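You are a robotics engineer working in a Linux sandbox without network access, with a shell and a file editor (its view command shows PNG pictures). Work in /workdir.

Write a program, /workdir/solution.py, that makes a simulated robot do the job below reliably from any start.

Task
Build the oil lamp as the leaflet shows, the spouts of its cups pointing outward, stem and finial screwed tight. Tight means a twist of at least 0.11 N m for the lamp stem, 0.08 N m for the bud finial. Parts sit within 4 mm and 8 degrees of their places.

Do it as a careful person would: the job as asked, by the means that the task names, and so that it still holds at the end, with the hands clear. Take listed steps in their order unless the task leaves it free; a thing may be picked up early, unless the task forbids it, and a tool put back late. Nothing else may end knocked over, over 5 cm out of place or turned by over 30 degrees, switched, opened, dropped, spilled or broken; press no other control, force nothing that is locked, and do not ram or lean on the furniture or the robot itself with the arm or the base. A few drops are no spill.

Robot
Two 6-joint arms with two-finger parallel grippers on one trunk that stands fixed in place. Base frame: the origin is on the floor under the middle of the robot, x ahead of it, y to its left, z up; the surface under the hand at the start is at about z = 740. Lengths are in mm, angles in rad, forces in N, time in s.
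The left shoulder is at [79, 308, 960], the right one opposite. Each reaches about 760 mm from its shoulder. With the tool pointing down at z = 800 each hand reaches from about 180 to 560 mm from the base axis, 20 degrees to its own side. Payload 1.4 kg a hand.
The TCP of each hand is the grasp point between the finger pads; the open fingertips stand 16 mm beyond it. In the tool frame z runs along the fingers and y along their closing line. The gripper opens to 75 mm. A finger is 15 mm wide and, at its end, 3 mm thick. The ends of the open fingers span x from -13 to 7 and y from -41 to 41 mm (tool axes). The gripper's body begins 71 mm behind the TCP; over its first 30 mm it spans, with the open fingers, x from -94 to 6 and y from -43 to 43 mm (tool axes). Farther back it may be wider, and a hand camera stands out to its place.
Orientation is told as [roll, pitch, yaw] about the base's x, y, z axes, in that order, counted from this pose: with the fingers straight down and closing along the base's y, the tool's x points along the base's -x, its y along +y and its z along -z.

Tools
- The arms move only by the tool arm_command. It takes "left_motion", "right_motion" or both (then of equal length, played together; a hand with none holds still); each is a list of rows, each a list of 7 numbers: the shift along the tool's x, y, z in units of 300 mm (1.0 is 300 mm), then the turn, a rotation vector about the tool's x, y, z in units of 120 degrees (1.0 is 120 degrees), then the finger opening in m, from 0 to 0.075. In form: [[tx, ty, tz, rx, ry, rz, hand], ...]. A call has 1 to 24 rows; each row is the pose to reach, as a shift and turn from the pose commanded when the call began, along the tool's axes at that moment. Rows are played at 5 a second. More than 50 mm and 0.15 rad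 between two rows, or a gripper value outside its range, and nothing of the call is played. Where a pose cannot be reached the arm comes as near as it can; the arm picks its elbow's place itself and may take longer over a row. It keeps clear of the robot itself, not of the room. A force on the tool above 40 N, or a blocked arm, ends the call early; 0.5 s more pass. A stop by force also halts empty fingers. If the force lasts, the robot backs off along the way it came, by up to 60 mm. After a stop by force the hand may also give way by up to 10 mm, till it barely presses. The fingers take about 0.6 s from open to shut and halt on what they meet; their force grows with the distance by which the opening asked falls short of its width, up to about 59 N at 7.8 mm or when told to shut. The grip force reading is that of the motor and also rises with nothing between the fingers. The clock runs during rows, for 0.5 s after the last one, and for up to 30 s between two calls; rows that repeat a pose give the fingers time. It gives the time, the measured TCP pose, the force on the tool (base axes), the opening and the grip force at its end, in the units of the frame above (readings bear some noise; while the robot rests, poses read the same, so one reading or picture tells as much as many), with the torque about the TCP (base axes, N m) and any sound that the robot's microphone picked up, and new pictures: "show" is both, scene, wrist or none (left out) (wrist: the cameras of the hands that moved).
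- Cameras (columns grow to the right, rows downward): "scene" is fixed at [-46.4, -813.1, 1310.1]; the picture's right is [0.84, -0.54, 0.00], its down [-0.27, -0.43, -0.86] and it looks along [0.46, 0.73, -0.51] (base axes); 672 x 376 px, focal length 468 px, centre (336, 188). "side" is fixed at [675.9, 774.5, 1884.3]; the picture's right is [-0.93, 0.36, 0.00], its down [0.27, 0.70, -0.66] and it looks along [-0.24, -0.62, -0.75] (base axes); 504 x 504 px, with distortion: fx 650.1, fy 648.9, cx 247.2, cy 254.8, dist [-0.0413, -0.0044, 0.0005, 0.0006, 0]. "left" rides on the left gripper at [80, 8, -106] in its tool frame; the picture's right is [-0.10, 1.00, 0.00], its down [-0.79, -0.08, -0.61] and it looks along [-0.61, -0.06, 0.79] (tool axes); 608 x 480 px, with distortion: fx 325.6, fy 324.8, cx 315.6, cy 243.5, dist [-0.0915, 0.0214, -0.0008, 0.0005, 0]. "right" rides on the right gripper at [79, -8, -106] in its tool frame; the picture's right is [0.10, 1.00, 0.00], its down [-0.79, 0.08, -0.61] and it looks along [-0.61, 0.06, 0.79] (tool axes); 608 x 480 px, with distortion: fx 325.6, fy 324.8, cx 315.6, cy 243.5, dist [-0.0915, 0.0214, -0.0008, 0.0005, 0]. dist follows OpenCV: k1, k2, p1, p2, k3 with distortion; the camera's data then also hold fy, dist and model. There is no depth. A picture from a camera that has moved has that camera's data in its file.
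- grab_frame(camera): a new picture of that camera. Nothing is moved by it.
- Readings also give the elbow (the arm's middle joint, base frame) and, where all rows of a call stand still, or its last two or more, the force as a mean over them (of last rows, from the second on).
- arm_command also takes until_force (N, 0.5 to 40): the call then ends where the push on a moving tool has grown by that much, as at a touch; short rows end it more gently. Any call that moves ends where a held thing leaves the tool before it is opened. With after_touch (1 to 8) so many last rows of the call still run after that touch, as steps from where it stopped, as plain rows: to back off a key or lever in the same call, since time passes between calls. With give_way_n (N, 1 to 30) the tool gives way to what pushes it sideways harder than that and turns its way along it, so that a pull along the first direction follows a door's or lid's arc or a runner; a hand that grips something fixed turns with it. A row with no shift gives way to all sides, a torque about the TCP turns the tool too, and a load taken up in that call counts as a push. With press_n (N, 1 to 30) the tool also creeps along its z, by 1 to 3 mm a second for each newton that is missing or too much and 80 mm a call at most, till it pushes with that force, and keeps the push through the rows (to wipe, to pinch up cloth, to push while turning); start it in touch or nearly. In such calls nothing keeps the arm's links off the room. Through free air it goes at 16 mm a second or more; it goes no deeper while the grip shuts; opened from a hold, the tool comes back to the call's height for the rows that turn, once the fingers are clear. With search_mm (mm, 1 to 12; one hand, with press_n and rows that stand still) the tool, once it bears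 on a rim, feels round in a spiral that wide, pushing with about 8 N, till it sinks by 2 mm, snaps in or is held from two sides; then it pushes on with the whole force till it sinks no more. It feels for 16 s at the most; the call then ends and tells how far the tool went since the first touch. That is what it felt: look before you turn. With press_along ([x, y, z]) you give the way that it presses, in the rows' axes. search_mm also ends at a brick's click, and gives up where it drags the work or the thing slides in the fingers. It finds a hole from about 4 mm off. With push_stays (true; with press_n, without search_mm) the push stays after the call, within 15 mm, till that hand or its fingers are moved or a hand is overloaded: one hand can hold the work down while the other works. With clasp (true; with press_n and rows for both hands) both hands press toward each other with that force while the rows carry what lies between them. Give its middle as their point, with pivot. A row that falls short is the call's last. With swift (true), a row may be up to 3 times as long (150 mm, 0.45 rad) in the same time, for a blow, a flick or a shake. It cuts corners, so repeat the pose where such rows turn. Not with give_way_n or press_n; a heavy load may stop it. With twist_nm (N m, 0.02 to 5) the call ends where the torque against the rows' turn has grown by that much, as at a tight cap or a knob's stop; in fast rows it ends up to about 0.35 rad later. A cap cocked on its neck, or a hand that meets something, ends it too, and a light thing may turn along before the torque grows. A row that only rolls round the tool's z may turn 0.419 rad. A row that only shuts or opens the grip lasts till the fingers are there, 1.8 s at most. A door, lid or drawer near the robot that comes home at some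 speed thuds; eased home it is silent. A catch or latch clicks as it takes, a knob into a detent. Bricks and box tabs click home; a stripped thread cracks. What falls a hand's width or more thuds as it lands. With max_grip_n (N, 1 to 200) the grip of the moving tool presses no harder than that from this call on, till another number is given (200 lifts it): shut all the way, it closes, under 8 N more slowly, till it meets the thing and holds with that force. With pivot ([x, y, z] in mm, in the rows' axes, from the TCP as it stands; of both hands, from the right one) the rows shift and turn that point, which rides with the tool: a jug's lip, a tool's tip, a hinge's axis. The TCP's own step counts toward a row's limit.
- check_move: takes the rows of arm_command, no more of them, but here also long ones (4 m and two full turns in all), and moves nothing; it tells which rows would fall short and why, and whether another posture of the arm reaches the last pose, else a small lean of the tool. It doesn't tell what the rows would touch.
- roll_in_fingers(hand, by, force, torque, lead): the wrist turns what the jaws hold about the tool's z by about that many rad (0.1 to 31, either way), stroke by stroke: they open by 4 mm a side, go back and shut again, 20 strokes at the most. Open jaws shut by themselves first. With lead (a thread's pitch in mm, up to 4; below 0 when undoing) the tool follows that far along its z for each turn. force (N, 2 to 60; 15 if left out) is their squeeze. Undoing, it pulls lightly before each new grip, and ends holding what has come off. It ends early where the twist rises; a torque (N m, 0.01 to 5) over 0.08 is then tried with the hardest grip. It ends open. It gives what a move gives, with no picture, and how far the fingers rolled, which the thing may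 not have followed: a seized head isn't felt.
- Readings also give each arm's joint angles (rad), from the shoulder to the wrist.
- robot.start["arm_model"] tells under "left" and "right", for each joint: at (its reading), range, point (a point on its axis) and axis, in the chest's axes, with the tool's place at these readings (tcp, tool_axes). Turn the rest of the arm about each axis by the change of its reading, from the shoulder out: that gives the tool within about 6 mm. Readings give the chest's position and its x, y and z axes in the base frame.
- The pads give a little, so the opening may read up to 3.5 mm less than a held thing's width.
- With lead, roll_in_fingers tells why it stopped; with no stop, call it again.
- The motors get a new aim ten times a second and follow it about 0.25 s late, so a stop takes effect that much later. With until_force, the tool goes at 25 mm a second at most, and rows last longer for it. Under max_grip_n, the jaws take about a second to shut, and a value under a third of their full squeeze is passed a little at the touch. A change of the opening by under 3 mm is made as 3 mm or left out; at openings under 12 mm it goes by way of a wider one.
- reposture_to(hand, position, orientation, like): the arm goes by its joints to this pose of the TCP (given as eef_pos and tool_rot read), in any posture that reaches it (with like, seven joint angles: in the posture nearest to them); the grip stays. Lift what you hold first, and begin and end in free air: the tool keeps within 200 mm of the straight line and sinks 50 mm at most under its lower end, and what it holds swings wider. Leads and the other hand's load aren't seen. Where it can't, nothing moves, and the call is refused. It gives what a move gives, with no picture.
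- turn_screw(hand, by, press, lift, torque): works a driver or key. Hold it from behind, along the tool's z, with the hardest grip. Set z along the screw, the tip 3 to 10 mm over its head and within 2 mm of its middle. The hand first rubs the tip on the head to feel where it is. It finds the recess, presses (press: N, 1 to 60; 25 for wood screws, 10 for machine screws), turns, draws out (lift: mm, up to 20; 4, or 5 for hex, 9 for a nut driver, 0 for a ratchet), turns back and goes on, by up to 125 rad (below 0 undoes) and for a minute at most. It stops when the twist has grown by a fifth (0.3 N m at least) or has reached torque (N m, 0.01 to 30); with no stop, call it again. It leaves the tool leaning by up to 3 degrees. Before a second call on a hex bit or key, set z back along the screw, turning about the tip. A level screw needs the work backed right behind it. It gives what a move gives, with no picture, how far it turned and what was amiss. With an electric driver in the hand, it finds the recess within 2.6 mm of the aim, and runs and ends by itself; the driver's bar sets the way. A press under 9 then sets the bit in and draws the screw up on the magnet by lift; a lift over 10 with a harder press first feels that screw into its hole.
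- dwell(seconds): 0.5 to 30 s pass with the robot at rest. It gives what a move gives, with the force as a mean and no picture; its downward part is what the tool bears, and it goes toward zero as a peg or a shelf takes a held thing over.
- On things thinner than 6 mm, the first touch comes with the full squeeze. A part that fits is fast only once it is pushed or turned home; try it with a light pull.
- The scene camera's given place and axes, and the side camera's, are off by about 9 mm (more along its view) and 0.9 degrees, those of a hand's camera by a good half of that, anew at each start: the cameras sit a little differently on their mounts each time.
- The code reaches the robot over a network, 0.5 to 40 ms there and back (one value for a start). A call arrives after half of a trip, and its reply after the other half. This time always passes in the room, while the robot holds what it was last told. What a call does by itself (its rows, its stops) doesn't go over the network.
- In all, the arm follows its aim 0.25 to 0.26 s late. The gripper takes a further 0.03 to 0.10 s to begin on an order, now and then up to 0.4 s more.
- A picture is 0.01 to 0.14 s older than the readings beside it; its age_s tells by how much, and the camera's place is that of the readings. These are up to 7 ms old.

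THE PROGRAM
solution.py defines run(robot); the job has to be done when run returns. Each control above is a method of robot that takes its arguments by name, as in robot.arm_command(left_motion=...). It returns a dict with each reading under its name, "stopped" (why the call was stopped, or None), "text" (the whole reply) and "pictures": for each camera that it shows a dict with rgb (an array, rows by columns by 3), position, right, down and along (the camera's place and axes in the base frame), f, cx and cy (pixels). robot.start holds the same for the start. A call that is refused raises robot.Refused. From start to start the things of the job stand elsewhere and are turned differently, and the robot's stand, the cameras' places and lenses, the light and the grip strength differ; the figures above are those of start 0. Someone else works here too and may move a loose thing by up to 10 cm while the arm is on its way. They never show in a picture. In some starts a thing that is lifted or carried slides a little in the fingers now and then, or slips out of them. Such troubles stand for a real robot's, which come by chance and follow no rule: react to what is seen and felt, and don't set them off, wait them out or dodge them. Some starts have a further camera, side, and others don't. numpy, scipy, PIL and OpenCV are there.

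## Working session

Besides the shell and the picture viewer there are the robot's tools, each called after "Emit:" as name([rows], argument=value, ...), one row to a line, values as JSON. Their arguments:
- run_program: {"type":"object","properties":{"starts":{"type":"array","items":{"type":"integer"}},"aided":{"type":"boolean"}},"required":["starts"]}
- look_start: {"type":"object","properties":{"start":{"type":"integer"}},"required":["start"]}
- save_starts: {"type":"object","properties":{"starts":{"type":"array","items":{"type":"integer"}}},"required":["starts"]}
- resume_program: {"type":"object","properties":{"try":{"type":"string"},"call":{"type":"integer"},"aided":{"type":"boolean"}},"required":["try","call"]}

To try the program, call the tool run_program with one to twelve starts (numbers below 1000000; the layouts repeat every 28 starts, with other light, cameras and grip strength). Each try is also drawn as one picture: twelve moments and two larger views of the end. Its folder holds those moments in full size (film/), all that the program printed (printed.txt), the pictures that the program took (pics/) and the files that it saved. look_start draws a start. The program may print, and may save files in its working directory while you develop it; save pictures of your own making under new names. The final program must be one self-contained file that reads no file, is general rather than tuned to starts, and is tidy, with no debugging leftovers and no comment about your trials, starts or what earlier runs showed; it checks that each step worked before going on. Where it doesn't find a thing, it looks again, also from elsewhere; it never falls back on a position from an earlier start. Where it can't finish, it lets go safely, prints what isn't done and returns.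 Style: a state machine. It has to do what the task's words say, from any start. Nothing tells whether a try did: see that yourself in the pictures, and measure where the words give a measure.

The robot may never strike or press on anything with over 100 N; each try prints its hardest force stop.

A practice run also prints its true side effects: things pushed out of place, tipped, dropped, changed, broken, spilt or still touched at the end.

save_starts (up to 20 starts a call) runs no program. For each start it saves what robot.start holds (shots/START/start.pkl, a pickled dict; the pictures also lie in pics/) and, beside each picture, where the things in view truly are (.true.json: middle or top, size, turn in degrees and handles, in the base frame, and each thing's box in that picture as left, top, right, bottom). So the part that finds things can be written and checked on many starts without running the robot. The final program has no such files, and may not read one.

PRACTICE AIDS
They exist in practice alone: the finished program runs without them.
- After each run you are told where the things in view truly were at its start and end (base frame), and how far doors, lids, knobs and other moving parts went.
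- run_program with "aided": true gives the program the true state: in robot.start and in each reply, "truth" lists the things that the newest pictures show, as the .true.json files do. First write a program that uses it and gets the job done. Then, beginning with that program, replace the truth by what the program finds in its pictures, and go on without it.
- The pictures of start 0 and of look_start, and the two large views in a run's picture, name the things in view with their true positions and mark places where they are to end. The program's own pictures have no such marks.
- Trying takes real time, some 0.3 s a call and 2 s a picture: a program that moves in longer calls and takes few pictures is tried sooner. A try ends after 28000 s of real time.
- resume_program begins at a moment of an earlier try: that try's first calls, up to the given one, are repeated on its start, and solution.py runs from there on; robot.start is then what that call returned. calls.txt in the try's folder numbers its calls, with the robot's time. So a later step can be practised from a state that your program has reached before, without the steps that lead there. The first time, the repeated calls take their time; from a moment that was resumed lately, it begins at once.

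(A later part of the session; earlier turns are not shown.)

```bash
cd /workdir; cat src/20_mesh.py src/30_vision.py
```

```text
# ---------------------------------------------------------------------------------------------
# Meshes
# ---------------------------------------------------------------------------------------------

def loft(rings, cap=False):
    """Skin over rings of points that run counter-clockwise as seen from the last ring."""
    rings = np.asarray(rings, float)
    count, size = rings.shape[:2]
    i, j = np.mgrid[:count - 1, :size]
    a, b = i * size + j, i * size + (j + 1) % size
    faces = [np.stack(corners, -1).reshape(-1, 3) for corners in ((a, b, b + size), (a, b + size, a + size))]
    if cap:
        k = np.arange(1, size - 1)
        faces += [np.c_[0 * k, k + 1, k], np.c_[0 * k, k, k + 1] + (count - 1) * size]
    return rings.reshape(-1, 3), np.concatenate(faces)


def lathe(profile, sides=32, at=(0, 0, 0)):
    """Turned body from a profile of (radius, height)."""
    around = toward(np.arange(sides) * 2 * np.pi / sides)
    return loft([max(r, 0.01) * around + z * Z + at for r, z in profile])


def rectangle(x0, x1, half_width, z):
    return np.array([[x0, -half_width, z], [x1, -half_width, z], [x1, half_width, z], [x0, half_width, z]])


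def block(x0, x1, half_width, z0, z1):
    return loft([rectangle(x0, x1, half_width, z0), rectangle(x0, x1, half_width, z1)], cap=True)


def ribbon(path, thickness, width):
    """Bar of rectangular section along a path in the xz plane."""
    path = np.insert(np.asarray(path, float), 1, 0, axis=1)
    across = np.cross(unit(np.gradient(path, axis=0)), Y) * np.reshape(thickness, (-1, 1)) / 2
    side = Y * width / 2
    return loft(np.stack([path - across - side, path - across + side,
                          path + across + side, path + across - side], 1), cap=True)


def thinned(points, spacing):
    return points[np.unique(np.round(points / spacing), axis=0, return_index=True)[1]]


class Shape:
    """Triangle mesh that tells which of its edges show from a viewpoint."""

    def __init__(self, meshes, lines=(), crease=55, brass=True):
        starts = np.cumsum([0] + [len(points) for points, _ in meshes])
        self.points = np.concatenate([points for points, _ in meshes])
        self.faces = np.concatenate([faces + start for (_, faces), start in zip(meshes, starts)])
        self.lines = np.array(lines, float).reshape(-1, 2, 3)
        self.brass = brass
        self.centre = (self.points.min(0) + self.points.max(0)) / 2
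        self.radius = norm(self.points - self.centre).max()
        corners = self.points[self.faces]
        self.normals = unit(np.cross(corners[:, 1] - corners[:, 0], corners[:, 2] - corners[:, 0]))
        self.levels = (self.normals * corners[:, 0]).sum(1)
        edges = np.sort(np.stack([self.faces, np.roll(self.faces, -1, 1)], -1).reshape(-1, 2), 1)
        order = np.lexsort(edges.T)
        shared = np.flatnonzero((np.diff(edges[order], axis=0) == 0).all(1))
        sides = np.c_[order[shared], order[shared + 1]] // 3
        bend = np.prod(self.normals[sides], axis=1).sum(1)
        bent = bend < 0.9999
        self.edges, self.sides = edges[order[shared[bent]]], sides[bent]
        self.sharp = bend[bent] < np.cos(crease * DEG)

    def scatter(self, spacing):
        """Points about that far apart all over the surface."""
        corners = self.points[self.faces]
        area = norm(np.cross(corners[:, 1] - corners[:, 0], corners[:, 2] - corners[:, 0]))
        faces = RNG.choice(len(area), int(4 * area.sum() / spacing ** 2), p=area / area.sum())
        points = np.r_[self.points, (RNG.dirichlet([1, 1, 1], len(faces))[..., None] * corners[faces]).sum(1)]
        return thinned(points, spacing)

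    def skin(self):
        return self.scatter(4 if self.radius < 150 else 10)

    def fine_skin(self):
        return self.scatter(2)

    def outline(self, eye, spacing):
        """Points on silhouettes and creases, the edges' directions, and silhouettes' outward normals."""
        a, b = (self.normals @ eye > self.levels)[self.sides].T
        shown = np.flatnonzero((a != b) | (a & self.sharp))
        ends = np.concatenate([self.points[self.edges[shown]], self.lines])
        outward = np.concatenate([self.normals[self.sides[shown]].sum(1) * (a != b)[shown, None],
                                  np.zeros((len(self.lines), 3))])
        along, ray = ends[:, 1] - ends[:, 0], ends.mean(1) - eye
        size = norm(np.cross(along, ray)) / (ray * ray).sum(1) / spacing
        total = np.cumsum(size)
        marks = np.arange(0.5, total[-1])
        i = np.searchsorted(total, marks)
        part = 1 - (total[i] - marks) / size[i]
        self.src = (np.r_[shown, -1 - np.arange(len(self.lines))][i], part)  #DEV
        return ends[i, 0] + along[i] * part[:, None], unit(along[i]), outward[i]

    def hides(self, eye, points, depth=0.35):
        """Which of the points lie behind the mesh."""
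        hidden = norm(np.cross(unit(points - eye), self.centre - eye)) < self.radius
        if hidden.any():
            facing = self.normals @ eye > self.levels
            corners = (self.points[self.faces[facing]] - eye).astype(np.float32)
            rays = (points[hidden] - eye).astype(np.float32)
            hit = rays @ self.normals[facing].T.astype(np.float32) < (
                self.levels[facing] - self.normals[facing] @ eye - depth).astype(np.float32)
            for i in range(3):
                hit &= rays @ np.cross(corners[:, i], corners[:, (i + 1) % 3]).T <= 0
            hidden[hidden] = hit.any(1)
        return hidden

# ---------------------------------------------------------------------------------------------
# Matching meshes to pictures
# ---------------------------------------------------------------------------------------------

Fit = namedtuple("Fit", "pose score information count")
Materials = namedtuple("Materials", "felt white metal hidden")


class View:
    """A picture with its camera model and the camera's pose."""

    def __init__(self, picture, pose=None):
        self.rgb = picture["rgb"]
        self.size = np.array(self.rgb.shape[1::-1])
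        self.focal = np.array([picture["f"], picture.get("fy", picture["f"])])
        self.middle = np.array([picture["cx"], picture["cy"]]) - 0.5
        self.dist = np.array(picture.get("dist", np.zeros(5)), float)
        axes = Rotation.from_matrix(np.c_[picture["right"], picture["down"], picture["along"]])
        self.given = frame(axes.as_matrix(), picture["position"])
        self.pose = self.given if pose is None else pose
        self.blockers = []
        self.last_row = self.size[1]
        colour = self.rgb.astype(np.float32)
        soft = cv2.GaussianBlur(colour, (0, 0), 0.7)
        self.red, self.yellow = (np.log((soft[..., k] + 10) / (soft[..., k + 1] + 10)) for k in (0, 1))
        self.light = soft[..., 1]
        yellow = np.minimum(self.yellow + 0.5 * np.clip((self.light - 205) / 30, 0, 1), 0.5)
        self.features = np.dstack([cv2.GaussianBlur(16 * np.sqrt(colour + 8), (0, 0), 0.7), 130 * yellow])

    def pixels(self, local):
        """Pixels of points given in the camera's frame."""
        depth = np.maximum(local[..., 2], 1)
        x, y = local[..., 0] / depth, local[..., 1] / depth
        k1, k2, p1, p2, k3 = self.dist
        r = np.minimum(x * x + y * y, 4)
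        gain = 1 + r * (k1 + r * (k2 + r * k3))
        return np.stack([x * gain + 2 * p1 * x * y + p2 * (r + 2 * x * x),
                         y * gain + 2 * p2 * x * y + p1 * (r + 2 * y * y)], -1) * self.focal + self.middle

    def project(self, points):
        return self.pixels(apply(inv(self.pose), points))

    def inside(self, pixels, margin=4):
        return (pixels > margin).all(-1) & (pixels < [self.size[0] - 1 - margin, self.last_row - 1 - margin]).all(-1)

    def on_plane(self, pixels, z):
        """Where the rays through these pixels meet a level plane."""
        matrix = np.r_[np.c_[np.diag(self.focal), self.middle], [Z]]
        flat = cv2.undistortPoints(np.array(pixels, float).reshape(-1, 1, 2), matrix, self.dist)[:, 0]
        rays = np.c_[flat, np.ones(len(flat))] @ self.pose[:3, :3].T
        return self.pose[:3, 3] + rays * (z - self.pose[2, 3]) / np.minimum(rays[:, 2:], -0.02)

    def silhouette(self, shapes):
        """Mask of the pixels that these (shape, pose) cover."""
        mask = np.zeros(self.light.shape, np.uint8)
        for shape, pose in shapes:
            local = apply(inv(self.pose) @ pose, shape.points)
            facing = shape.normals @ apply(inv(pose), self.pose[:3, 3]) > shape.levels
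            faces = shape.faces[facing & (local[shape.faces, 2] > 20).all(1)]
            for corners in np.round(4 * self.pixels(local)).clip(-1e5, 1e5).astype(np.int32)[faces]:
                cv2.fillConvexPoly(mask, corners, 1, shift=2)
        return mask > 0

    def materials(self):
        felt = (self.red > 0.27) & (self.yellow < 0.1) & (self.light > 35)
        yellow = self.yellow - (np.median(self.yellow[felt]) + 0.02 if felt.sum() > 5000 else 0)
        hidden = grown(self.silhouette(self.blockers), 4)
        hidden[self.last_row:] = True
        white = (self.light > 150) & (yellow < 0.13) & (self.red < 0.13)
        brass = ((yellow > 0.33) | (yellow - self.red > 0.15) & (yellow > 0.2)) & (self.light > 40)
        metal = grown(grown(brass | (self.light > 190) & (self.red < 0.1), 2), -2)
        return Materials(*(mask & ~hidden for mask in (felt, white, metal)), hidden)

    def ground_of(self, mask, z, stride=3):
        """Points on a level plane that the mask's pixels show."""
        pixels = np.argwhere(mask[::stride, ::stride])[:, ::-1] * stride
        return self.on_plane(pixels, z) if len(pixels) else np.zeros((0, 3))

    def sample(self, mask, points):
        """The mask's values where these points show; False outside the picture."""
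        pixels = self.project(points)
        columns, rows = np.round(pixels.clip(0, self.size - 1)).astype(int).T
        return mask[rows, columns] & self.inside(pixels)


def grown(mask, pixels):
    disc = cv2.getStructuringElement(cv2.MORPH_ELLIPSE, (2 * abs(pixels) + 1,) * 2)
    return (cv2.dilate if pixels > 0 else cv2.erode)(mask.astype(np.uint8), disc) > 0


def blobs(mask, least):
    """The mask's connected pieces of at least so many pixels, the largest first."""
    _, labels, stats, _ = cv2.connectedComponentsWithStats(mask.astype(np.uint8))
    return [labels == k + 1 for k in np.argsort(-stats[1:, 4]) if stats[k + 1, 4] >= least]


class Contour:
    """The edges that a view should show of a shape, or of a rigid group of (shape, pose), and those it does show."""

    def __init__(self, view, body, pose, others=(), spacing=3):
        self.view, self.local = view, inv(view.pose) @ pose
        members = [(body, np.eye(4))] if isinstance(body, Shape) else body
        eye = inv(self.local)[:3, 3]
        outlines = [(place, *shape.outline(apply(inv(place), eye), spacing / view.focal[0])) for shape, place in members]
        points = np.concatenate([apply(place, points) for place, points, _, _ in outlines])
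        along = np.concatenate([along @ place[:3, :3].T for place, _, along, _ in outlines])
        outward = np.concatenate([outward @ place[:3, :3].T for place, _, _, outward in outlines])
        seen = apply(self.local, points)
        keep = (seen[:, 2] > 20) & view.inside(view.pixels(seen))
        for shape, place in [*members, *((other, inv(pose) @ place) for other, place in [*view.blockers, *others])]:
            back = inv(place)
            keep[keep] = ~shape.hides(apply(back, eye), apply(back, points[keep]))
        if len(members) == 1: self.src = (members[0][0].src[0][keep], members[0][0].src[1][keep])  #DEV
        self.points, self.seen = points[keep], seen[keep]
        self.pixels = view.pixels(self.seen)
        self.normals = unit(self.motion(along[keep])) @ [[0, -1], [1, 0]]
        side = (self.motion(outward[keep]) * self.normals).sum(1)
        self.normals[side < 0] *= -1
        self.rim = (side != 0) & members[0][0].brass

    def __len__(self):
        return len(self.points)

    def motion(self, directions):
        return (self.view.pixels(self.seen + 0.01 * directions @ self.local[:3, :3].T) - self.pixels) / 0.01

    def jacobian(self):
        """Pixels across the edge for each unit of a small step of the shape."""
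        slide = np.stack([(self.motion(axis) * self.normals).sum(1) for axis in (X, Y, Z)], 1)
        return np.c_[slide, np.cross(self.points, slide)]

    def edges(self, reach):
        """Offsets and weights of the picture's edges across the contour; brass ending counts most."""
        offsets = np.arange(-reach - 0.5, reach + 0.75, 0.5)
        grid = self.pixels[:, None] + offsets[:, None] * self.normals[:, None]
        sideways = (self.normals @ [[0, 1], [-1, 0]])[:, None]
        values = sum(cv2.remap(self.view.features, (grid + k * sideways).astype(np.float32), None,
                               cv2.INTER_LINEAR, borderMode=cv2.BORDER_REPLICATE) for k in (-1.2, 0, 1.2)) / 3
        slope = values[:, 2:] - values[:, :-2]
        fading = np.maximum(-slope[..., 3], 0) * self.rim[:, None]
        strength = np.hypot(norm(slope[..., :3]), fading)
        a, b, c, fading = strength[:, :-2], strength[:, 1:-1], strength[:, 2:], fading[:, 1:-1]
        peak = (b > a) & (b >= c)
        offsets = offsets[2:-2] + 0.25 * peak * (a - c) / np.minimum(a - 2 * b + c, -1e-6)
        plain = np.where(self.rim[:, None], 0.6, 1)
        weights = peak * b * b / (b * b + 100) * (plain + (1 - plain) * fading ** 2 / (fading ** 2 + 64))
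        best = np.argsort(-weights, 1)[:, :max(4, int(0.8 * reach))]
        return np.take_along_axis(offsets, best, 1), np.take_along_axis(weights, best, 1)


def nearest_edges(offsets, weights, guess, blur):
    """Expected offset of each contour point, and how far it can be trusted."""
    likely = weights * np.exp(-0.5 * ((offsets - guess[:, None]) / blur) ** 2)
    total = likely.sum(1)
    trust = total / (total + 0.15) * np.minimum(2 * likely.max(1) + 0.2, 1)
    return (likely * offsets).sum(1) / (total + 1e-9), 0.3 * trust / blur ** 2


def agreement(offsets, weights, guess=0, blur=0.8):
    return (weights * np.exp(-0.5 * ((offsets - np.reshape(guess, (-1, 1))) / blur) ** 2)).max(1)


def search(contour, modes):
    """Best mix of the modes for a contour, by a swarm that narrows step by step."""
    effect = contour.jacobian() @ modes
    reach = float(np.clip(np.ceil(2.5 * norm(effect).max()), 5, 45))
    offsets, weights = (part.astype(np.float32) for part in contour.edges(reach))
    grid = np.arange(-reach, reach + 0.1, 0.25, dtype=np.float32)
    rows = np.arange(len(effect), dtype=np.int32) * len(grid)
    size = modes.shape[1]
    shake = np.linalg.cholesky(np.linalg.inv(effect.T @ effect / len(effect) + 4 * np.eye(size)))
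    swarm = RNG.normal(size=(min(3000, 40 * 3 ** size), size))
    for blur, keep, children in ((2.0, 80, 10), (1.4, 50, 10), (1.0, 25, 14), (0.8, 8, 25), (0.7, 1, 0)):
        table = (weights[..., None] * np.exp(-0.5 * ((offsets[..., None] - grid) / blur) ** 2)).max(1)
        table[:, [0, -1]] = 0
        for spread in (0.5, 0.35):
            moved = swarm.astype(np.float32) @ effect.T.astype(np.float32)
            cells = np.clip((moved + reach) * 4 + 0.5, 0, len(grid) - 1).astype(np.int32) + rows
            merit = table.ravel()[cells].mean(1) - 0.004 * (swarm ** 2).sum(1)
            swarm = swarm[np.argsort(-merit)[:keep]]
            jitter = RNG.normal(size=(len(swarm) * children, size)) @ shake.T * blur * spread
            swarm = np.concatenate([swarm, np.repeat(swarm, children, 0) + jitter])
    return swarm[0]


def fit(view, body, guess, modes, others=(), searches=1):
    """Pose of a body near a guess, where modes (see freedom) tell how far off the guess may be."""
    mix = np.zeros(modes.shape[1])
    for attempt in range(searches):
        contour = Contour(view, body, guess @ nudge(modes @ mix), others, 4)
        if len(contour) >= 10:
            mix += search(contour, modes / 2 ** attempt) / 2 ** attempt
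    for blur in (1.2, 0.9, 0.7):
        contour = Contour(view, body, guess @ nudge(modes @ mix), others)
        if len(contour) < 10:
            return Fit(guess, 0.0, np.zeros((6, 6)), 0)
        offsets, weights = contour.edges(4)
        jacobian = contour.jacobian()
        effect, change = jacobian @ modes, np.zeros(len(mix))
        for _ in range(6):
            wanted, trust = nearest_edges(offsets, weights, effect @ change, blur)
            change = np.linalg.solve((effect.T * trust) @ effect + np.eye(len(mix)), effect.T @ (trust * wanted) - mix)
        mix += change
    score = agreement(offsets, weights, effect @ change).mean()
    return Fit(guess @ nudge(modes @ mix), score, (jacobian.T * trust) @ jacobian, len(contour))



def overlay(view, points, spacing, poses, evidence, blob):
    """Slides the outline of points, in each pose, to where it covers the most evidence round a blob.

    Gives the poses, moved level, and the evidence that each covers.
    """
    middles = apply(poses, points.mean(0))
    cell = 1.25 * spacing * view.focal[0] / apply(inv(view.pose), middles[0])[2]
    pixels, centres = view.project(apply(poses, points)), view.project(middles)
    reach = int(abs(pixels - centres[:, None]).max() / cell) + 1
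    field = np.pad(cv2.resize(evidence, None, fx=1 / cell, fy=1 / cell, interpolation=cv2.INTER_AREA), reach + 2)
    left, top, width, height = (np.array(cv2.boundingRect(blob.astype(np.uint8))) / cell).astype(int)
    field = field[top:top + height + 2 * reach + 5, left:left + width + 2 * reach + 5]
    moved, merits = [], []
    for pose, middle, cells in zip(poses, middles, np.round((pixels - centres[:, None]) / cell).astype(int) + reach):
        outline = np.zeros((2 * reach + 1,) * 2, np.float32)
        outline[cells[:, 1], cells[:, 0]] = 1
        _, merit, _, place = cv2.minMaxLoc(cv2.matchTemplate(field, outline, cv2.TM_CCORR))
        moved.append(shift(view.on_plane((np.add(place, [left, top]) - 1.5) * cell, middle[2])[0] - middle) @ pose)
        merits.append(merit * cell ** 2)
    return np.array(moved), np.array(merits)
```

```bash
cd /workdir; cat src/40_hand.py src/50_bench.py
```

```text
# ---------------------------------------------------------------------------------------------
# One arm: kinematics, calibration and moves
# ---------------------------------------------------------------------------------------------

OPEN = 75.0


class Kinematics:
    """Forward and closed-form inverse kinematics of the six moving joints."""

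    def __init__(self, model, chest):
        moving = np.flatnonzero(np.diff(model["range"])[:, 0] > 0)
        self.at, self.range = np.array(model["at"])[moving], np.array(model["range"])[moving]
        self.points, self.axes = np.array(model["point"])[moving] + chest, unit(np.array(model["axis"])[moving])
        self.home = frame(Rotation.from_matrix(np.transpose(model["tool_axes"])).as_matrix(), model["tcp"] + chest)
        along = np.linalg.lstsq(np.c_[self.axes[4], -self.axes[5]], self.points[5] - self.points[4], rcond=None)[0]
        wrist = self.points[4] + along[0] * self.axes[4]
        self.wrist = apply(inv(self.home), wrist)
        self.offset = norm((self.points[1] - self.points[0])[:2])
        self.links = norm(np.diff(np.r_[self.points[1:4], [wrist]], axis=0))
        at_home = self.angles(self.home)[0]
        self.sense = np.sign(np.diag(wrap(self.angles(self.forward(self.at + 0.02 * np.eye(6)))[0] - at_home)))
        self.zero = self.at - self.sense * at_home

    def chain(self, joints):
        """How each link has moved from home."""
        moves = [np.eye(4)]
        for point, axis, angle in zip(self.points, self.axes, (joints - self.at).T):
            moves.append(moves[-1] @ turn(np.multiply.outer(angle, axis), point))
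        return moves[1:]

    def forward(self, joints):
        return self.chain(joints)[-1] @ self.home

    def jacobian(self, joints):
        """Small step of the tool, in its own frame, for each joint's turn."""
        return step_of(inv(self.forward(joints)) @ self.forward(joints + 1e-5 * np.eye(6))).T / 1e-5

    def weight(self, joints):
        """Rough torque of gravity on each joint, in N m."""
        moves = self.chain(joints)
        middles = [self.points[0], self.points[1:3].mean(0), self.points[2:4].mean(0), self.points[4], self.points[5],
                   apply(self.home, [-40, 0, -95])]
        masses = [0, 1.5, 1.0, 0.45, 0.4, 0.7]
        return np.stack([sum(np.cross(apply(moves[k], middles[k]) - apply(moves[j], self.points[j]),
                                      -9.81e-3 * masses[k] * Z) * (moves[j][..., :3, :3] @ self.axes[j])
                             for k in range(j, 6)).sum(-1) for j in range(6)], -1)

    def angles(self, tool):
        upper, fore, short = self.links
        wrist = apply(tool, self.wrist) - [*self.points[0, :2], self.points[1, 2]]
        azimuth = heading(wrist)
        out, side = toward(azimuth), toward(azimuth + np.pi / 2)
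        pitch = np.arctan2(tool[..., 2, 2], (tool[..., :3, 2] * out).sum(-1))
        far = norm(wrist[..., :2]) - self.offset - short * np.cos(pitch)
        high = wrist[..., 2] - short * np.sin(pitch)
        span = np.hypot(far, high)
        elbow = np.arccos(np.clip((span ** 2 - upper ** 2 - fore ** 2) / (2 * upper * fore), -1, 1))
        shoulder = np.arctan2(high, far) + np.arctan2(fore * np.sin(elbow), upper + fore * np.cos(elbow))
        top = np.multiply.outer(np.cos(pitch), Z) - np.sin(pitch)[..., None] * out
        roll = np.arctan2((top * tool[..., :3, 1]).sum(-1), -(top * tool[..., :3, 0]).sum(-1))
        swing = np.arcsin(np.clip((tool[..., :3, 2] * side).sum(-1), -1, 1))
        return np.stack([azimuth, shoulder, elbow, wrap(shoulder - elbow - pitch), swing, roll], -1), upper + fore - span

    def inverse(self, tool):
        """Joints for a tool pose, and how far they stay from their limits (below 0: out of reach)."""
        angles, slack = self.angles(tool)
        joints = self.zero + self.sense * angles
        room = np.minimum(joints - self.range[:, 0], self.range[:, 1] - joints).min(-1)
        return joints, np.minimum(room, slack / 100)


class Interrupted(Exception):
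    """A step did not go as planned."""


class Stopped(Interrupted):
    """The robot ended a move early."""


class Hand:
    """An arm with its gripper and camera. Poses are true ones, as far as the calibration knows."""

    def __init__(self, robot, name):
        self.robot, self.name, self.reply = robot, name, robot.start
        self.kinematics = Kinematics(robot.start["arm_model"][name], np.array(robot.start["chest position"]))
        self.shoulder = self.kinematics.points[0] * [1, 1, 0]
        self.given_mount = inv(self.read_pose()) @ View(robot.start["pictures"][name]).given
        self.errors = np.zeros(16)
        self.lags = np.array([[-7, -21, -13, -10, -8, -9], [6, 14, 7, 8, 8, 9]]) / 1000
        self.aim = self.joints
        self.synced = False
        self.asked = OPEN
        self.part = self.held = self.width = None

    # Calibration: joint zeros (6), the camera's seat (6) and the sag of joints 2 to 5 (4).

    def deviation(self, joints, errors=None):
        errors = self.errors if errors is None else errors
        return errors[:6] + np.r_[0, errors[12:], 0] * self.kinematics.weight(joints)

    def mount(self, errors=None):
        return self.given_mount @ nudge((self.errors if errors is None else errors)[6:12])

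    def tool_at(self, joints, errors=None):
        return self.kinematics.forward(joints + self.deviation(joints, errors))

    def joints_for(self, tool):
        joints, room = self.kinematics.inverse(tool)
        joints = joints - self.deviation(joints)
        limits = self.kinematics.range
        return joints, np.minimum(room, np.minimum(joints - limits[:, 0], limits[:, 1] - joints).min(-1))

    def strain(self, tools):
        """Cost of tool poses near the joints' limits or the robot's stand; infinite beyond them."""
        room = self.joints_for(tools)[1]
        balls = apply(tools, [[0, 0, 0], [-20, 0, -45], [-44, 0, -90], [-44, 0, -166], [-44, 0, -230], [87, 0, -116]])
        over = balls[..., [0, 2]] - [174, 880]
        stand = norm(np.maximum(over, 0)) + np.minimum(over.max(-1), 0)
        shoulder = np.hypot(norm((balls - self.shoulder)[..., :2]), np.maximum(balls[..., 2] - 993, 0)) - 70
        gap = (np.minimum(stand, shoulder) - [7, 35, 50, 24, 5, -8]).min(-1)
        cost = np.maximum(1 - room / 0.25, 0) ** 2 + 2 * np.maximum(1 - gap / 35, 0) ** 2
        return np.where((room > 0.03) & (gap > 0), cost, np.inf)

    # Readings

    def reading(self, what):
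        return self.reply[f"{self.name}_{what}"]

    def read_pose(self):
        return frame(Rotation.from_euler("xyz", self.reading("tool_rot")).as_matrix(), self.reading("eef_pos")) @ DOWN

    @property
    def joints(self):
        return self.kinematics.inverse(self.read_pose())[0]

    @property
    def tool(self):
        return self.tool_at(self.joints)

    def look(self):
        return self.view_of(self.robot.grab_frame(camera=self.name)["pictures"][self.name])

    def view_of(self, picture):
        view = View(picture)
        view.joints = self.kinematics.inverse(view.given @ inv(self.given_mount))[0]
        view.hand, view.opening, view.last_row = self, self.reading("opening"), 345
        self.locate(view)
        return view

    def locate(self, view):
        view.tool = self.tool_at(view.joints)
        view.pose = view.tool @ self.mount()
        view.blockers = [(finger_shape(view.opening), view.tool)]

    # Moves

    def command(self, steps, **options):
        """Plays small steps (n x 6) from the commanded pose."""
        rows = np.c_[steps / np.repeat([300, 120 * DEG], 3), np.full(len(steps), self.asked / 1000)]
        self.reply = self.robot.arm_command(**{self.name + "_motion": rows.tolist()}, **options)
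        trouble = self.reply["stopped"] or next((key for key in self.reply if "out of reach" in key), None)
        self.synced &= not trouble
        return trouble

    def sync(self):
        """Makes the commanded pose known again; needs free air."""
        if not self.synced:
            pose = self.read_pose()
            self.aim = self.joints
            self.reply = self.robot.reposture_to(
                hand=self.name, position=pose[:3, 3].tolist(),
                orientation=Rotation.from_matrix((pose @ DOWN)[:3, :3]).as_euler("xyz").tolist(),
                like=list(self.reading("joint angles")))
            self.synced = True

    def play(self, aims, hold=1, **options):
        """Leads the motors through these joint angles."""
        aims = np.r_[aims, np.tile(aims[-1], (hold, 1))]
        for first in range(0, len(aims), 24):
            part = aims[first:first + 24]
            steps = step_of(inv(self.kinematics.forward(self.aim)) @ self.kinematics.forward(part))
            trouble = self.command(steps, **options)
            self.aim = part[-1] if not trouble else self.joints
            if trouble:
                raise Stopped(trouble)

    def follow(self, path, pace=40.0, hold=1, **options):
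        """Runs along joint angles, with the aim ahead of each joint by what its friction takes."""
        path = np.r_[[self.joints], path]
        lead, aims = self.aim - path[0], [self.aim]
        for before, after in zip(path, path[1:]):
            lead = np.clip(lead + 4 * (after - before), *self.lags)
            goal = np.clip(after + lead, *(self.kinematics.range + [0.01, -0.01]).T)
            between = np.linspace(aims[-1], goal, 9)
            poses = self.kinematics.forward(between)
            steps = step_of(inv(poses[:-1]) @ poses[1:])
            count = 8 * max(norm(steps[:, :3]).max() / pace, norm(steps[:, 3:]).max() / 0.14)
            aims += list(np.linspace(aims[-1], goal, int(count) + 2)[1:])
        self.play(np.array(aims[1:]), hold, **options)
        with open("moves.pkl", "ab") as f: __import__("pickle").dump((self.name, path, np.array(aims), self.joints, hold, self.part and self.part.kind.name), f)  #DEV
        return lead

    def line(self, tool, pace=15.0, hold=1, touching=False):
        """Moves the tool straight to a pose; in free air it learns how far the joints lag."""
        start, before = self.tool, self.joints
        step = step_of(inv(start) @ tool)
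        count = int(max(norm(step[:3]) / pace, norm(step[3:]) / 0.12)) + 1
        joints, room = self.joints_for(start @ nudge(np.linspace(0, 1, count + 1)[1:, None] * step))
        if room.min() < -0.005:
            raise Interrupted("out of reach")
        lead = self.follow(joints, 45.0, hold)
        if not touching:
            learnt = (self.lags == lead) & (abs(self.joints - before) > 0.008)
            self.lags += 0.4 * learnt * np.clip(self.aim - self.joints - lead, -0.008, 0.008)

    def relax(self):
        """Stops pushing."""
        self.play((self.joints + self.lags.mean(0))[None])

    def grip(self, opening, **options):
        self.asked = float(np.clip(opening, 0, OPEN))
        self.command(np.zeros((2, 6)), **options)
        return self.reading("opening")


def calibrate(hands, sightings, fingers, places):
    """Fits the hands' errors and the base's places (x, y, turn) to what the cameras saw.

    A sighting is (hand, place's index, joints, base in the camera's frame, whitening matrix);
    fingers holds (hand, tool in the camera's frame, whitening matrix).
    """
    spread = np.r_[np.array([0.7, 1, 1, 1.2, 1, 3]) * DEG, 4, 4, 6, [0.5 * DEG] * 3, np.array([0.05, 0.1, 0.3, 0.3]) * DEG]
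    seen = [[np.array(column) for column in zip(*(s[1:] for s in sightings if s[0] is hand))] for hand in hands]

    def misfit(values):
        errors, spots = values[:16 * len(hands)].reshape(-1, 16) * spread, values[16 * len(hands):].reshape(-1, 3)
        bases = standing(spots)
        parts = [values[:16 * len(hands)], (spots - np.reshape(places, (-1, 3))).ravel() * 0.01]
        for hand, error, data in zip(hands, errors, seen):
            parts += [white @ step_of(inv(local) @ inv(hand.mount(error))) for who, local, white in fingers if who is hand]
            if data:
                index, joints, local, white = data
                off = step_of(inv(local) @ inv(hand.tool_at(joints, error) @ hand.mount(error)) @ bases[index])
                off = (white @ off[..., None])[..., 0]
                parts.append((off / (1 + (norm(off)[:, None] / 5) ** 2) ** 0.25).ravel())
        return np.concatenate(parts)

    start = np.r_[np.ravel([hand.errors / spread for hand in hands]), np.ravel(places)]
    values = least_squares(misfit, start, x_scale="jac", max_nfev=8).x
    for hand, errors in zip(hands, values[:16 * len(hands)].reshape(-1, 16)):
        hand.errors = errors * spread
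    return list(values[16 * len(hands):].reshape(-1, 3))


def whitening(information, slack):
    """Matrix that scales a fit's error to unit size, allowing for slack (modes) besides the picture's noise."""
    covariance = np.linalg.inv(information + 1e-6 * np.eye(6)) * 4 + slack @ slack.T
    return np.linalg.cholesky(np.linalg.inv(covariance)).T



# ---------------------------------------------------------------------------------------------
# What stands where, and how a hand keeps clear of it
# ---------------------------------------------------------------------------------------------

BOARD_HALF = np.array([160.0, 370.0])
LEAFLET_WIDTH, LEAFLET_LEAN = 430.0, 24 * DEG
RACK = Shape([block(-13, 13, 101, 0, 36)], brass=False), shift(0, 250, 0)
RACK_SEATS = [shift(-1, 166 + 42 * k, 36) @ turn(2 * DEG * Y) for k in range(5)]


class Part:
    """A part with its pose: in the base frame while it is loose, in the lamp's once it is fitted."""

    def __init__(self, kind, pose, merit=0.0):
        self.kind, self.pose, self.merit = kind, pose, merit

    @property
    def middle(self):
        return apply(self.pose, self.kind.shape.centre)


class Bench:
    """The board with its rack, the leaflet, the lamp and the loose parts."""

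    def __init__(self):
        self.board = self.lamp = self.leaflet = None
        self.fitted, self.loose = [], []

    def on_board(self, points, margin=0):
        return (abs(apply(inv(self.board), points)[..., :2]) < BOARD_HALF - margin).all(-1)

    def floor(self, points):
        return BOARD if self.board is None else np.where(self.on_board(points, -2), BOARD, TABLE)

    def lamp_body(self):
        return [(BASE, np.eye(4))] + [(part.kind.shape, part.pose) for part in self.fitted]

    def lamp_shapes(self):
        return [(shape, self.lamp.pose @ pose) for shape, pose in self.lamp_body()] if self.lamp else []

    def furniture(self):
        rack = [] if self.board is None else [(RACK[0], self.board @ RACK[1])]
        return rack + [self.leaflet] * bool(self.leaflet)

    def shapes(self, *without):
        return self.furniture() + ([] if self.lamp in without else self.lamp_shapes()) + [
            (part.kind.shape, part.pose) for part in self.loose if part not in without]

    def obstacles(self, *without):
        points = [apply(pose, shape.skin) for shape, pose in self.shapes(*without)]
        return Obstacles(np.concatenate([np.zeros((1, 3)), *points]), self.floor)


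class Obstacles:
    def __init__(self, points, floor):
        self.tree, self.floor = cKDTree(points), floor

    def clearance(self, poses, balls, enough=25):
        """Least gap between balls that ride with each pose and anything else."""
        centres = apply(poses.reshape(-1, 4, 4), balls[:, :3])
        gaps = centres[..., 2] - self.floor(centres)
        for group in (balls[:, 3] < 12, balls[:, 3] >= 12):
            if group.any():
                near = self.tree.query(centres[:, group], distance_upper_bound=balls[group, 3].max() + enough)[0]
                gaps[:, group] = np.minimum(gaps[:, group], near)
        return np.minimum((gaps - balls[:, 3]).min(1), enough).reshape(poses.shape[:-2])


def hand_balls(hand):
    """Balls that fill a hand and the part that it holds."""
    balls = gripper_balls(hand.reading("opening") if hand.part else max(hand.asked, hand.reading("opening")))
    if hand.part:
        load = hand.part.kind.balls
        balls = np.r_[balls, np.c_[apply(hand.held, load[:, :3]), load[:, 3]]]
    return balls


def effort(hand, tools, opening, obstacles, lift=30):
    """Cost of working at these tool poses, which are reached from behind and left upward."""
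    shape, tools = tools.shape[:-2], tools.reshape(-1, 4, 4)
    costs = np.where((abs(tools[:, 2, 1]) < 0.2) & (tools[:, 2, 2] < -0.5), 0.0, np.inf)
    balls = gripper_balls(opening)
    for poses, weight in ((tools, 1), (tools @ shift(0, 0, -40), 0.3), (shift(0, 0, lift) @ tools, 0.3)):
        left = np.isfinite(costs)
        if left.any():
            costs[left] += weight * hand.strain(poses[left])
    for poses, group, wanted in ((tools, balls[:, 2] < -10, 12), (tools, balls[:, 2] >= -10, 3),
                                 (tools @ shift(0, 0, -30), slice(None), 8)):
        left = np.isfinite(costs)
        if left.any():
            gaps = obstacles.clearance(poses[left], balls[group], wanted)
            costs[left] += np.where(gaps > -3, 2 * (1 - gaps / wanted) ** 2, np.inf)
    return costs.reshape(shape)


def route(hand, goal, obstacles):
    """Joint angles that lead to a tool pose round the obstacles, by way of raised and drawn-in poses."""
    balls = hand_balls(hand)
    ends = np.array([hand.tool, goal])

    def ways(pose):
        inward = unit((hand.shoulder - pose[:3, 3]) * [1, 1, 0])
        poses = shift(np.array([up * Z + back * inward for up in (0, 25, 55, 100, 150, 210)
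                                for back in (0, 50, 110, 180, -60)])) @ pose
        return hand.joints_for(poses[np.r_[True, np.isfinite(hand.strain(poses[1:]))]])[0]

    def length(a, b):
        return norm((a - b) * [400, 400, 300, 150, 100, 30])

    leaving, coming = ways(ends[0]), ways(ends[1])
    at_ends = obstacles.clearance(ends, balls)

    @functools.cache
    def free(a, b, margin):
        tools = hand.tool_at(np.linspace(a, b, int(length(np.array(a), b) / 12) + 3))
        away = norm(apply(tools, balls[::12, :3])[:, None] - apply(ends, balls[::12, :3])).max(-1)
        wanted = np.minimum(margin, (at_ends - 2 + 0.25 * away).min(1))
        return (np.isfinite(hand.strain(tools)) | (away.min(1) < 25)).all() and (
            obstacles.clearance(tools, balls) >= wanted).all()

    total = length(leaving[0], leaving)[:, None] + length(leaving[:, None], coming) + length(coming, coming[0])
    for margin in (22, 12):
        for i, j in zip(*np.unravel_index(np.argsort(total, None, kind="stable"), total.shape)):
            start, first, second, end = map(tuple, (leaving[0], leaving[i], coming[j], coming[0]))
            if free(start, first, margin) and free(second, end, margin) and free(first, second, margin):
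                return np.array([first] * (2 * int(i > 0)) + [second] * (2 * int(j > 0)) + [end])
    raise Interrupted("no free way for the arm")
```

```bash
cd /workdir; cat src/55_looking.py
```

```text
# ---------------------------------------------------------------------------------------------
# Finding things
# ---------------------------------------------------------------------------------------------

SEEN = 0.4
CLOSE = 310.0
DIRECTIONS = spin(ROLLS[::2])


def upright_freedom(pose, middle, shifts, turns):
    """Likely small steps of a body along and round the base's axes."""
    return freedom(shifts, turns, shift(middle) @ frame(pose[:3, :3].T))


def turned_best(view, shape, pose, others):
    """The turn of a nearly round shape about its own axis that agrees best with the picture."""
    poses = pose @ spin(ROLLS)
    contours = [Contour(view, shape, each, others) for each in poses]
    return poses[np.argmax([(agreement(*c.edges(4), 0, 1.3) - 0.3).sum() if len(c) else -np.inf for c in contours])]


def find_board(views, lamp):
    """Pose of the board, from the felt that the views show round the lamp."""
    felt = np.concatenate([view.ground_of(blob, BOARD) for view in views for blob in blobs(view.materials.felt, 3000)])
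    felt = thinned(felt[norm(felt - lamp) < 520], 4)
    turns = spin(heading(lamp) + np.arange(-45, 45, 0.25) * DEG)
    widths = np.diff(np.percentile(turns[:, :3, 0] @ felt[::5].T, [0.5, 99.5], axis=1), axis=0)[0]
    axes = turns[widths.argmin()]
    low, high = np.percentile(apply(inv(axes), felt)[:, :2], [0.3, 99.7], axis=0)
    free = np.maximum(BOARD_HALF - (high - low) / 2 - 8, 0)
    middle = np.clip(apply(inv(axes), lamp)[:2], (low + high) / 2 - free, (low + high) / 2 + free)
    return axes @ shift(*middle, BOARD)


def find_leaflet(views, board):
    """The leaflet as (shape, pose): a sheet that leans back from the line where its paper meets the table."""
    paper = []
    for view in views:
        for blob in blobs(view.materials.white, 500):
            points = apply(inv(board), view.ground_of(blob, TABLE))
            points = thinned(points[(abs(points[:, :2] - [290, 0]) < [170, 450]).all(1)], 8)
            paper += [points] * (len(points) > 60)
    if not paper:
        return None
    paper = thinned(np.concatenate(paper), 4)
    turns = spin(np.arange(-40, 41) * DEG)
    depths = turns[:, :3, 0] @ paper.T
    fronts = np.percentile(depths, 0.4, axis=1)
    best = (depths < fronts[:, None] + 20).sum(1).argmax()
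    along = (paper @ turns[best, :3, 1])[depths[best] < fronts[best] + 20]
    low, high = np.percentile(along, [1, 99])
    half = max(high - low, 2 * LEAFLET_WIDTH - (high - low) - 30) / 2 + 8
    edge = np.linspace([0, -half, 0], [0, half, 0], 12)
    sheet = loft([np.r_[edge[::-1], edge + 2 * X] + z * Z for z in np.linspace(0, 360, 10)])
    return (Shape([sheet], brass=False),
            board @ turns[best] @ shift(fronts[best] - 2, (low + high) / 2, TABLE - BOARD) @ turn(LEAFLET_LEAN * Y))


class Looking:
    """Both hands at the bench. One works at a time, while the other waits at its side."""

    def __init__(self, robot):
        self.hands = [Hand(robot, "left"), Hand(robot, "right")]
        self.bench = Bench()
        self.away = set()
        self.views, self.sightings, self.fingers, self.places = [], [], [], []

    def travel(self, hand, tool, hold=1):
        for other in self.hands:
            if other is not hand:
                self.park(other)
        self.away.discard(hand)
        hand.sync()
        hand.follow(route(hand, tool, self.bench.obstacles()), hold=hold)
        self.check_grip(hand)

    def park(self, hand):
        if hand not in self.away:
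            side = np.sign(hand.shoulder[1])
            hand.sync()
            pose = shift(hand.shoulder + [130, 215 * side, 1000]) @ spin(side * 55 * DEG) @ DOWN
            hand.follow(route(hand, pose, self.bench.obstacles()), hold=0)
            self.away.add(hand)

    def check_grip(self, hand):
        if hand.part and hand.reading("opening") < 0.5 * hand.width:
            raise Interrupted(f"the {hand.part.kind.name} has slipped out of the fingers")

    def look_from(self, hand, tool):
        hand.asked = OPEN
        self.travel(hand, tool)
        return hand.look()

    def outlooks(self, hand, targets, ranges, yaws, pitches, lowest=875):
        """Tool poses in free air from which the camera sees one of the targets."""
        targets = np.reshape(targets, (-1, 1, 1, 1, 3))
        azimuth = heading(targets - hand.shoulder)
        turns = turn(-toward(azimuth + np.pi / 2) * np.reshape(pitches, (-1, 1)) * DEG) @ spin(
            azimuth + np.reshape(yaws, (-1, 1)) * DEG) @ DOWN
        camera = turns @ hand.mount()
        ray = unit(camera[..., :3, 2] - 0.3 * camera[..., :3, 1])
        tools = (shift(targets - camera[..., :3, 3] - ray * np.reshape(ranges, (-1, 1, 1, 1))) @ turns).reshape(-1, 4, 4)
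        tools = tools[(tools[:, 2, 3] > lowest) & (hand.strain(tools) < 1.5)]
        return tools[self.bench.obstacles().clearance(tools, gripper_balls(OPEN)[::2], 40) > 35]

    # The lamp, which also serves to calibrate the arms

    def spot_lamp(self, view):
        """Best match of the lamp anywhere in a view."""
        body, materials = self.bench.lamp_body(), view.materials
        points = np.concatenate([apply(pose, shape.skin) for shape, pose in body])
        uneven = len(self.bench.fitted) and any(sum(p.kind is kind for p in self.bench.fitted) % 5 for kind in (ARMS, CUPS))
        turns = np.arange(0, 360 if uneven else 72, 9 if self.bench.fitted else 24) * DEG
        best = Fit(None, 0, None, 0)
        for blob in blobs(materials.metal, 1500)[:3]:
            if materials.felt[grown(blob, 6) & ~grown(blob, 3)].mean() > 0.35:
                middle = view.ground_of(blob, BOARD + 30).mean(0)
                poses = standing(np.c_[np.tile(middle[:2], (len(turns), 1)), turns])
                evidence = np.where(blob, 1, -0.7 * ~(materials.metal | materials.hidden)).astype(np.float32)
                for _ in range(2):
                    poses, merits = overlay(view, points, 4, poses, evidence, blob)
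                for pose in poses[np.argsort(-merits)[:3]]:
                    found = fit(view, body, pose, freedom([5, 5, 7], [0.035, 0.035, 0.12], shift(0, 0, 40)), searches=3)
                    if found.count > 120 and found.score > best.score:
                        best = found
        return best

    def see_fingers(self, hand, view):
        """Measures the camera's seat by the fingers, which stand still in its pictures."""
        if sum(who is hand for who, _, _ in self.fingers) < 3:
            (shape, tool), view.blockers = view.blockers[0], []
            found = fit(view, shape, tool, freedom([4, 4, 6], 0.6 * DEG, hand.mount()), searches=2)
            note("fingers", None, [], hand.name, found.score, step_of(inv(hand.given_mount) @ inv(found.pose) @ view.pose))  #DEV
            if found.score > 0.55:
                self.fingers.append((hand, inv(view.pose) @ found.pose, whitening(found.information, freedom(0.3, 0.2 * DEG))))
                self.places = calibrate(self.hands, self.sightings, self.fingers, self.places)
            hand.locate(view)

    def find_base(self):
        """Looks from ever wider round the front of the robot till the base shows."""
        for x, y in ((450, -60), (450, 60), (400, -330), (400, 330), (600, -200), (600, 200), (250, -560), (250, 560)):
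            hand = self.hands[int(y < 0)]
            tools = self.outlooks(hand, (x, y, BOARD), (330, 380, 430), (-30, 0, 30), (0, 12, 24), 930)
            view = self.look_from(hand, tools[np.argmin(hand.strain(tools) + lean_of(tools @ DOWN))])
            self.see_fingers(hand, view)
            self.views.append(view)
            found = self.spot_lamp(view)
            note("base?", view, [(BASE, found.pose)] * (found.pose is not None), found.score, found.count)  #DEV
            if found.score > 0.45:
                self.bench.lamp = Part(BASES, standing(place_of(found.pose)))
                return hand
        raise Interrupted("the base is nowhere to be seen")

    def sight_base(self, hand, view, sure):
        """Adds a view of the base to the calibration."""
        lamp = self.bench.lamp
        found = fit(view, BASE, lamp.pose, freedom(3.5, 0.015, shift(0, 0, 50)), searches=2)
        if not sure or found.score < 0.45:
            found = max(found, self.spot_lamp(view), key=lambda each: each.score)
        note("base", view, [(BASE, found.pose)], hand.name, found.score, found.count, step_of(inv(lamp.pose) @ found.pose))  #DEV
        if found.score > 0.45 and found.count > 120:
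            twist = heading((inv(lamp.pose) @ found.pose)[:3, 0])
            unturn = spin(wrap(twist, SLOTS[1]) - twist)
            pose, axes = found.pose @ unturn, np.kron(np.eye(2), unturn[:3, :3])
            if norm(pose[:2, 3] - lamp.pose[:2, 3]) > (15 if sure else 50):
                self.places.append(place_of(pose))
            white = whitening(axes.T @ found.information @ axes, freedom(0.5, 0.15 * DEG, inv(pose) @ view.tool))
            self.sightings.append((hand, len(self.places) - 1, view.joints, inv(view.pose) @ pose, white))
            self.places = calibrate(self.hands, self.sightings, self.fingers, self.places)
            lamp.pose = standing(self.places[-1])

    def calibrate_hand(self, hand, count):
        """Looks at the base in postures that differ as much as they can."""
        tried = [sighting[2] for sighting in self.sightings if sighting[0] is hand]
        known = len(tried)
        for _ in range(count + 4):
            seen = sum(sighting[0] is hand for sighting in self.sightings)
            if seen >= known + count:
                break
            tools = self.outlooks(hand, apply(self.bench.lamp.pose, 45 * Z), (200, 240, 290, 350, 430, 520),
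                                  np.arange(-100, 101, 20), (-12, 0, 12, 24, 36), 905)
            if not len(tools):
                break
            joints = hand.joints_for(tools)[0]
            novelty = norm((joints[:, None] - (tried or [hand.joints + 9])) * [1.5, 1, 1, 1, 1, 0.5]).min(1)
            distance = norm((tools @ hand.mount())[:, :3, 3] - self.bench.lamp.middle)
            merit = np.minimum(novelty, 1.2) - distance / 330 - 0.1 * norm(joints - hand.joints) - 0.2 * hand.strain(tools)
            view = self.look_from(hand, tools[merit.argmax()])
            tried.append(view.joints)
            self.see_fingers(hand, view)
            self.sight_base(hand, view, seen >= 3)
            self.views.append(view)
        note("errors", None, [], hand.name, hand.errors[:6].tolist() and (hand.errors[:6] / DEG).round(2).tolist(), hand.errors[6:12], (hand.errors[12:] / DEG), self.places[-1] / [1, 1, DEG])  #DEV

    # The board and the loose parts

    def map_furniture(self):
        for view in self.views:
            view.hand.locate(view)
        self.bench.board = find_board(self.views, standing(self.places[0])[:3, 3])
        self.bench.leaflet = find_leaflet(self.views, self.bench.board)

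    def missing(self, kind):
        known = self.bench.fitted + self.bench.loose + [hand.part for hand in self.hands if hand.part]
        return kind.count - sum(part.kind is kind for part in known)

    def judge(self, view, kind, guess, others, doubt=3.0, tilt=0.03):
        """Fits a part; its merit tells how well its edges and its metal show."""
        modes = upright_freedom(guess, kind.shape.centre, [doubt, doubt, 3], [tilt, tilt, max(tilt, 0.12)])
        found = fit(view, kind.shape, guess, modes, others, 2)
        if kind is CUPS and found.score > SEEN - 0.1:
            found = fit(view, CUP, turned_best(view, CUP, found.pose, others), modes / 3, others, 0)
        points = apply(found.pose, kind.shape.skin)
        shown = view.sample(~view.materials.hidden, points).mean()
        metal = view.sample(view.materials.metal, points).mean() / max(shown, 0.7)
        return Part(kind, found.pose, found.score * min(metal / 0.7, 1) * (found.count > 25))

    def recognise(self, view, blob, unknown, others, any_way):
        """The part that explains a blob best; any_way also tries turns in which it could not rest on its own."""
        materials, guesses = view.materials, []
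        evidence = np.where(blob, 1, np.where(materials.felt, -1, -0.5) * ~unknown).astype(np.float32)
        spot = view.ground_of(blob, BOARD + 12, 1).mean(0)
        spot[2] = self.bench.floor(spot)
        for kind in LOOSE_KINDS:
            if sum(part.kind is kind for part in self.bench.fitted) < kind.count:
                turns = (spin(ROLLS[::1 + (kind is CUPS)])[:, None] @ np.r_[kind.rests, kind.falls]).reshape(-1, 4, 4)
                if any_way and self.missing(kind) > 0:
                    turns = np.r_[turns, frame(Rotation.random(1200 if kind is ARMS else 250, 1).as_matrix())]
                if kind.round:
                    turns = turns[np.unique(np.round(8 * turns[:, :3, 2]), axis=0, return_index=True)[1]]
                poses, merits = overlay(view, kind.shape.fine_skin, 2, kind.resting(turns, spot), evidence, blob)
                merits *= np.where(lean_of(poses) > 130 * DEG, 0.9, 1)
                guesses += [(merits[k], kind, poses[k]) for k in np.argsort(-merits)[:12 if any_way else 3]]
        guesses.sort(key=lambda guess: -guess[0])
        best, most = None, -np.inf
        for cover, kind, pose in guesses[:20 if any_way else 7]:
            if cover > 0.6 * guesses[0][0]:
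                level = (self.bench.floor(apply(pose, kind.shape.skin)) == spot[2]).all()
                for tilt in (0.03,) if level and not any_way else (0.03, 0.2):
                    part = self.judge(view, kind, pose, others, tilt=tilt)
                    mask = view.silhouette([(kind.shape, part.pose)])
                    merit = part.merit + 0.5 * (evidence * mask).sum() / blob.sum() - 0.1 * tilt
                    merit -= 0.12 * (lean_of(part.pose) > 130 * DEG)
                    if merit > most:
                        best, most = part, merit
        return best

    def enlist(self, part):
        """Adds a loose part to the known ones; of too many of a kind the least sure is dropped."""
        loose = self.bench.loose
        loose.append(part)
        if self.missing(part.kind) < 0:
            loose.remove(min((other for other in loose if other.kind is part.kind), key=lambda other: other.merit))

    def scan(self, view, any_way=False):
        """Brings the loose parts up to date with a view; gives the masks of what it hides and of unexplained metal."""
        bench, materials, eye = self.bench, view.materials, view.pose[:3, 3]
        hidden = materials.hidden | grown(view.silhouette(bench.lamp_shapes() + bench.furniture()), 4)
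        for part in list(bench.loose):
            points = apply(part.pose, part.kind.shape.skin)
            shown = view.sample(~hidden, points).mean()
            if shown > 0.5 and view.sample(grown(materials.metal, 3) & ~hidden, points).mean() < 0.35 * shown:
                note("gone", view, [(part.kind.shape, part.pose)], part.kind.name, part.middle)  #DEV
                bench.loose.remove(part)
        for seat in bench.board @ RACK_SEATS if self.missing(ARMS) > 0 else []:
            middle = apply(seat, ARM.centre)
            if norm(middle - eye) < CLOSE + 40 and all(norm(part.middle - middle) > 18 for part in bench.loose):
                part = self.judge(view, ARMS, seat, bench.shapes(), 4)
                note("rack", view, [(ARM, part.pose)], part.merit, step_of(inv(seat) @ part.pose))  #DEV
                if part.merit > SEEN:
                    self.enlist(part)
        rest = grown(grown(materials.metal & ~hidden, -1), 1)
        for blob in blobs(rest, 60):
            for _ in range(3):
                known = grown(view.silhouette([(part.kind.shape, part.pose) for part in bench.loose]), 4)
                rest &= ~known
                piece = (blobs(blob & rest, 60) or [None])[0]
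                if piece is None:
                    break
                spot = view.ground_of(piece, BOARD + 12, 1).mean(0)
                area = piece.sum() * (apply(inv(view.pose), spot)[2] / view.focal[0]) ** 2
                beside = any(norm(part.middle - spot) < part.kind.shape.radius + 4 for part in bench.loose)
                if area < (260 if beside else 110) or not self.in_region(spot):
                    rest &= ~piece
                    continue
                cut = np.pad(materials.hidden[2:-2, 2:-2], 2, constant_values=True)[grown(piece, 3) & ~piece].mean()
                if norm(spot - eye) > CLOSE or cut > 0.15:
                    break
                part = self.recognise(view, piece, hidden | known, bench.shapes(), any_way)
                if part: note("part", view, [(part.kind.shape, part.pose)], part.kind.name, part.merit, part.middle, lean_of(part.pose) / DEG, heading(part.pose[:3, 0]) / DEG, area)  #DEV
                if not part or part.merit < SEEN:
                    break
                self.enlist(part)
        return hidden, rest

    def in_region(self, points):
        local = apply(inv(self.bench.board), points)
        return (abs(local[..., :2] - [50, 0]) < [240, 480]).all(-1)

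    def explore(self, near=None, looks=24):
        """Looks over the bench, first round a given place, till all parts are known."""
        cells = apply(self.bench.board, np.mgrid[-175:286:15, -470:471:15, 12:13].reshape(3, -1).T)
        doubts = np.ones(len(cells)) if near is None else 0.05 + 20 * np.exp(-(norm((cells - near)[:, :2]) / 90) ** 2)
        tries, metal = np.zeros(len(cells)), np.zeros(len(cells), bool)
        targets = apply(self.bench.board, np.mgrid[-130:231:90, -420:421:105, 12:13].reshape(3, -1).T)
        choices = [(hand, tool) for hand in self.hands
                   for tool in self.outlooks(hand, targets, (215, 260, 330), (-70, -25, 25, 70), (-8, 8, 24))]
        sides = np.array([self.hands.index(hand) for hand, _ in choices])
        seen = apply(inv(np.array([tool @ hand.mount() for hand, tool in choices])), cells).astype(np.float32)
        across, down, distances = abs(seen[..., 0] / seen[..., 2]), seen[..., 1] / seen[..., 2], norm(seen)
        shows = (seen[..., 2] > 0) & (down > -0.66) & (across < 0.8) & ((down < -0.25) | (down < 0.2) & (across < 0.2))
        lamp = cKDTree(np.concatenate([apply(pose, shape.skin) for shape, pose in self.bench.lamp_shapes()])[::3])
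        behind = np.flatnonzero(norm((cells - self.bench.lamp.middle)[:, :2]) < 190)
        eyes = np.array([(tool @ hand.mount())[:3, 3] for hand, tool in choices])[:, None]
        for part in (0.15, 0.25, 0.35):
            shows[:, behind] &= lamp.query(cells[behind] + part * (eyes - cells[behind]), distance_upper_bound=16)[0] > 16
        for _ in range(looks):
            if not any(self.missing(kind) > 0 for kind in LOOSE_KINDS):
                break
            sharp = np.clip((CLOSE - 15 - distances) / 50, 0, 1.5)
            gains = (shows * np.where(metal, sharp, 0.4 * (distances < 450) + 0.4 * sharp)) @ doubts
            gains *= np.where([hand in self.away for hand in self.hands], 0.4, 1)[sides]
            best = gains.argmax()
            if gains[best] < 0.3:
                break
            view = self.look_from(*choices[best])
            if near is None:
                self.views.append(view)
                self.map_furniture()
            hidden, rest = self.scan(view, (tries[shows[best] & metal] >= 2).any())
            shown = view.sample(~hidden, cells) & (distances[best] < 450)
            found = view.sample(grown(rest, 5), cells)
            tries += shows[best]
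            metal = found | metal & ~shown
            doubts = np.where(found, 40 * 0.4 ** tries, np.where(shown, 0, np.where(shows[best], 0.3, 1) * doubts))
            shows[best] = False
            note("explored", view, self.bench.shapes(), choices[best][0].name, gains[best], doubts.sum(), metal.sum(), [self.missing(kind) for kind in LOOSE_KINDS])  #DEV
```

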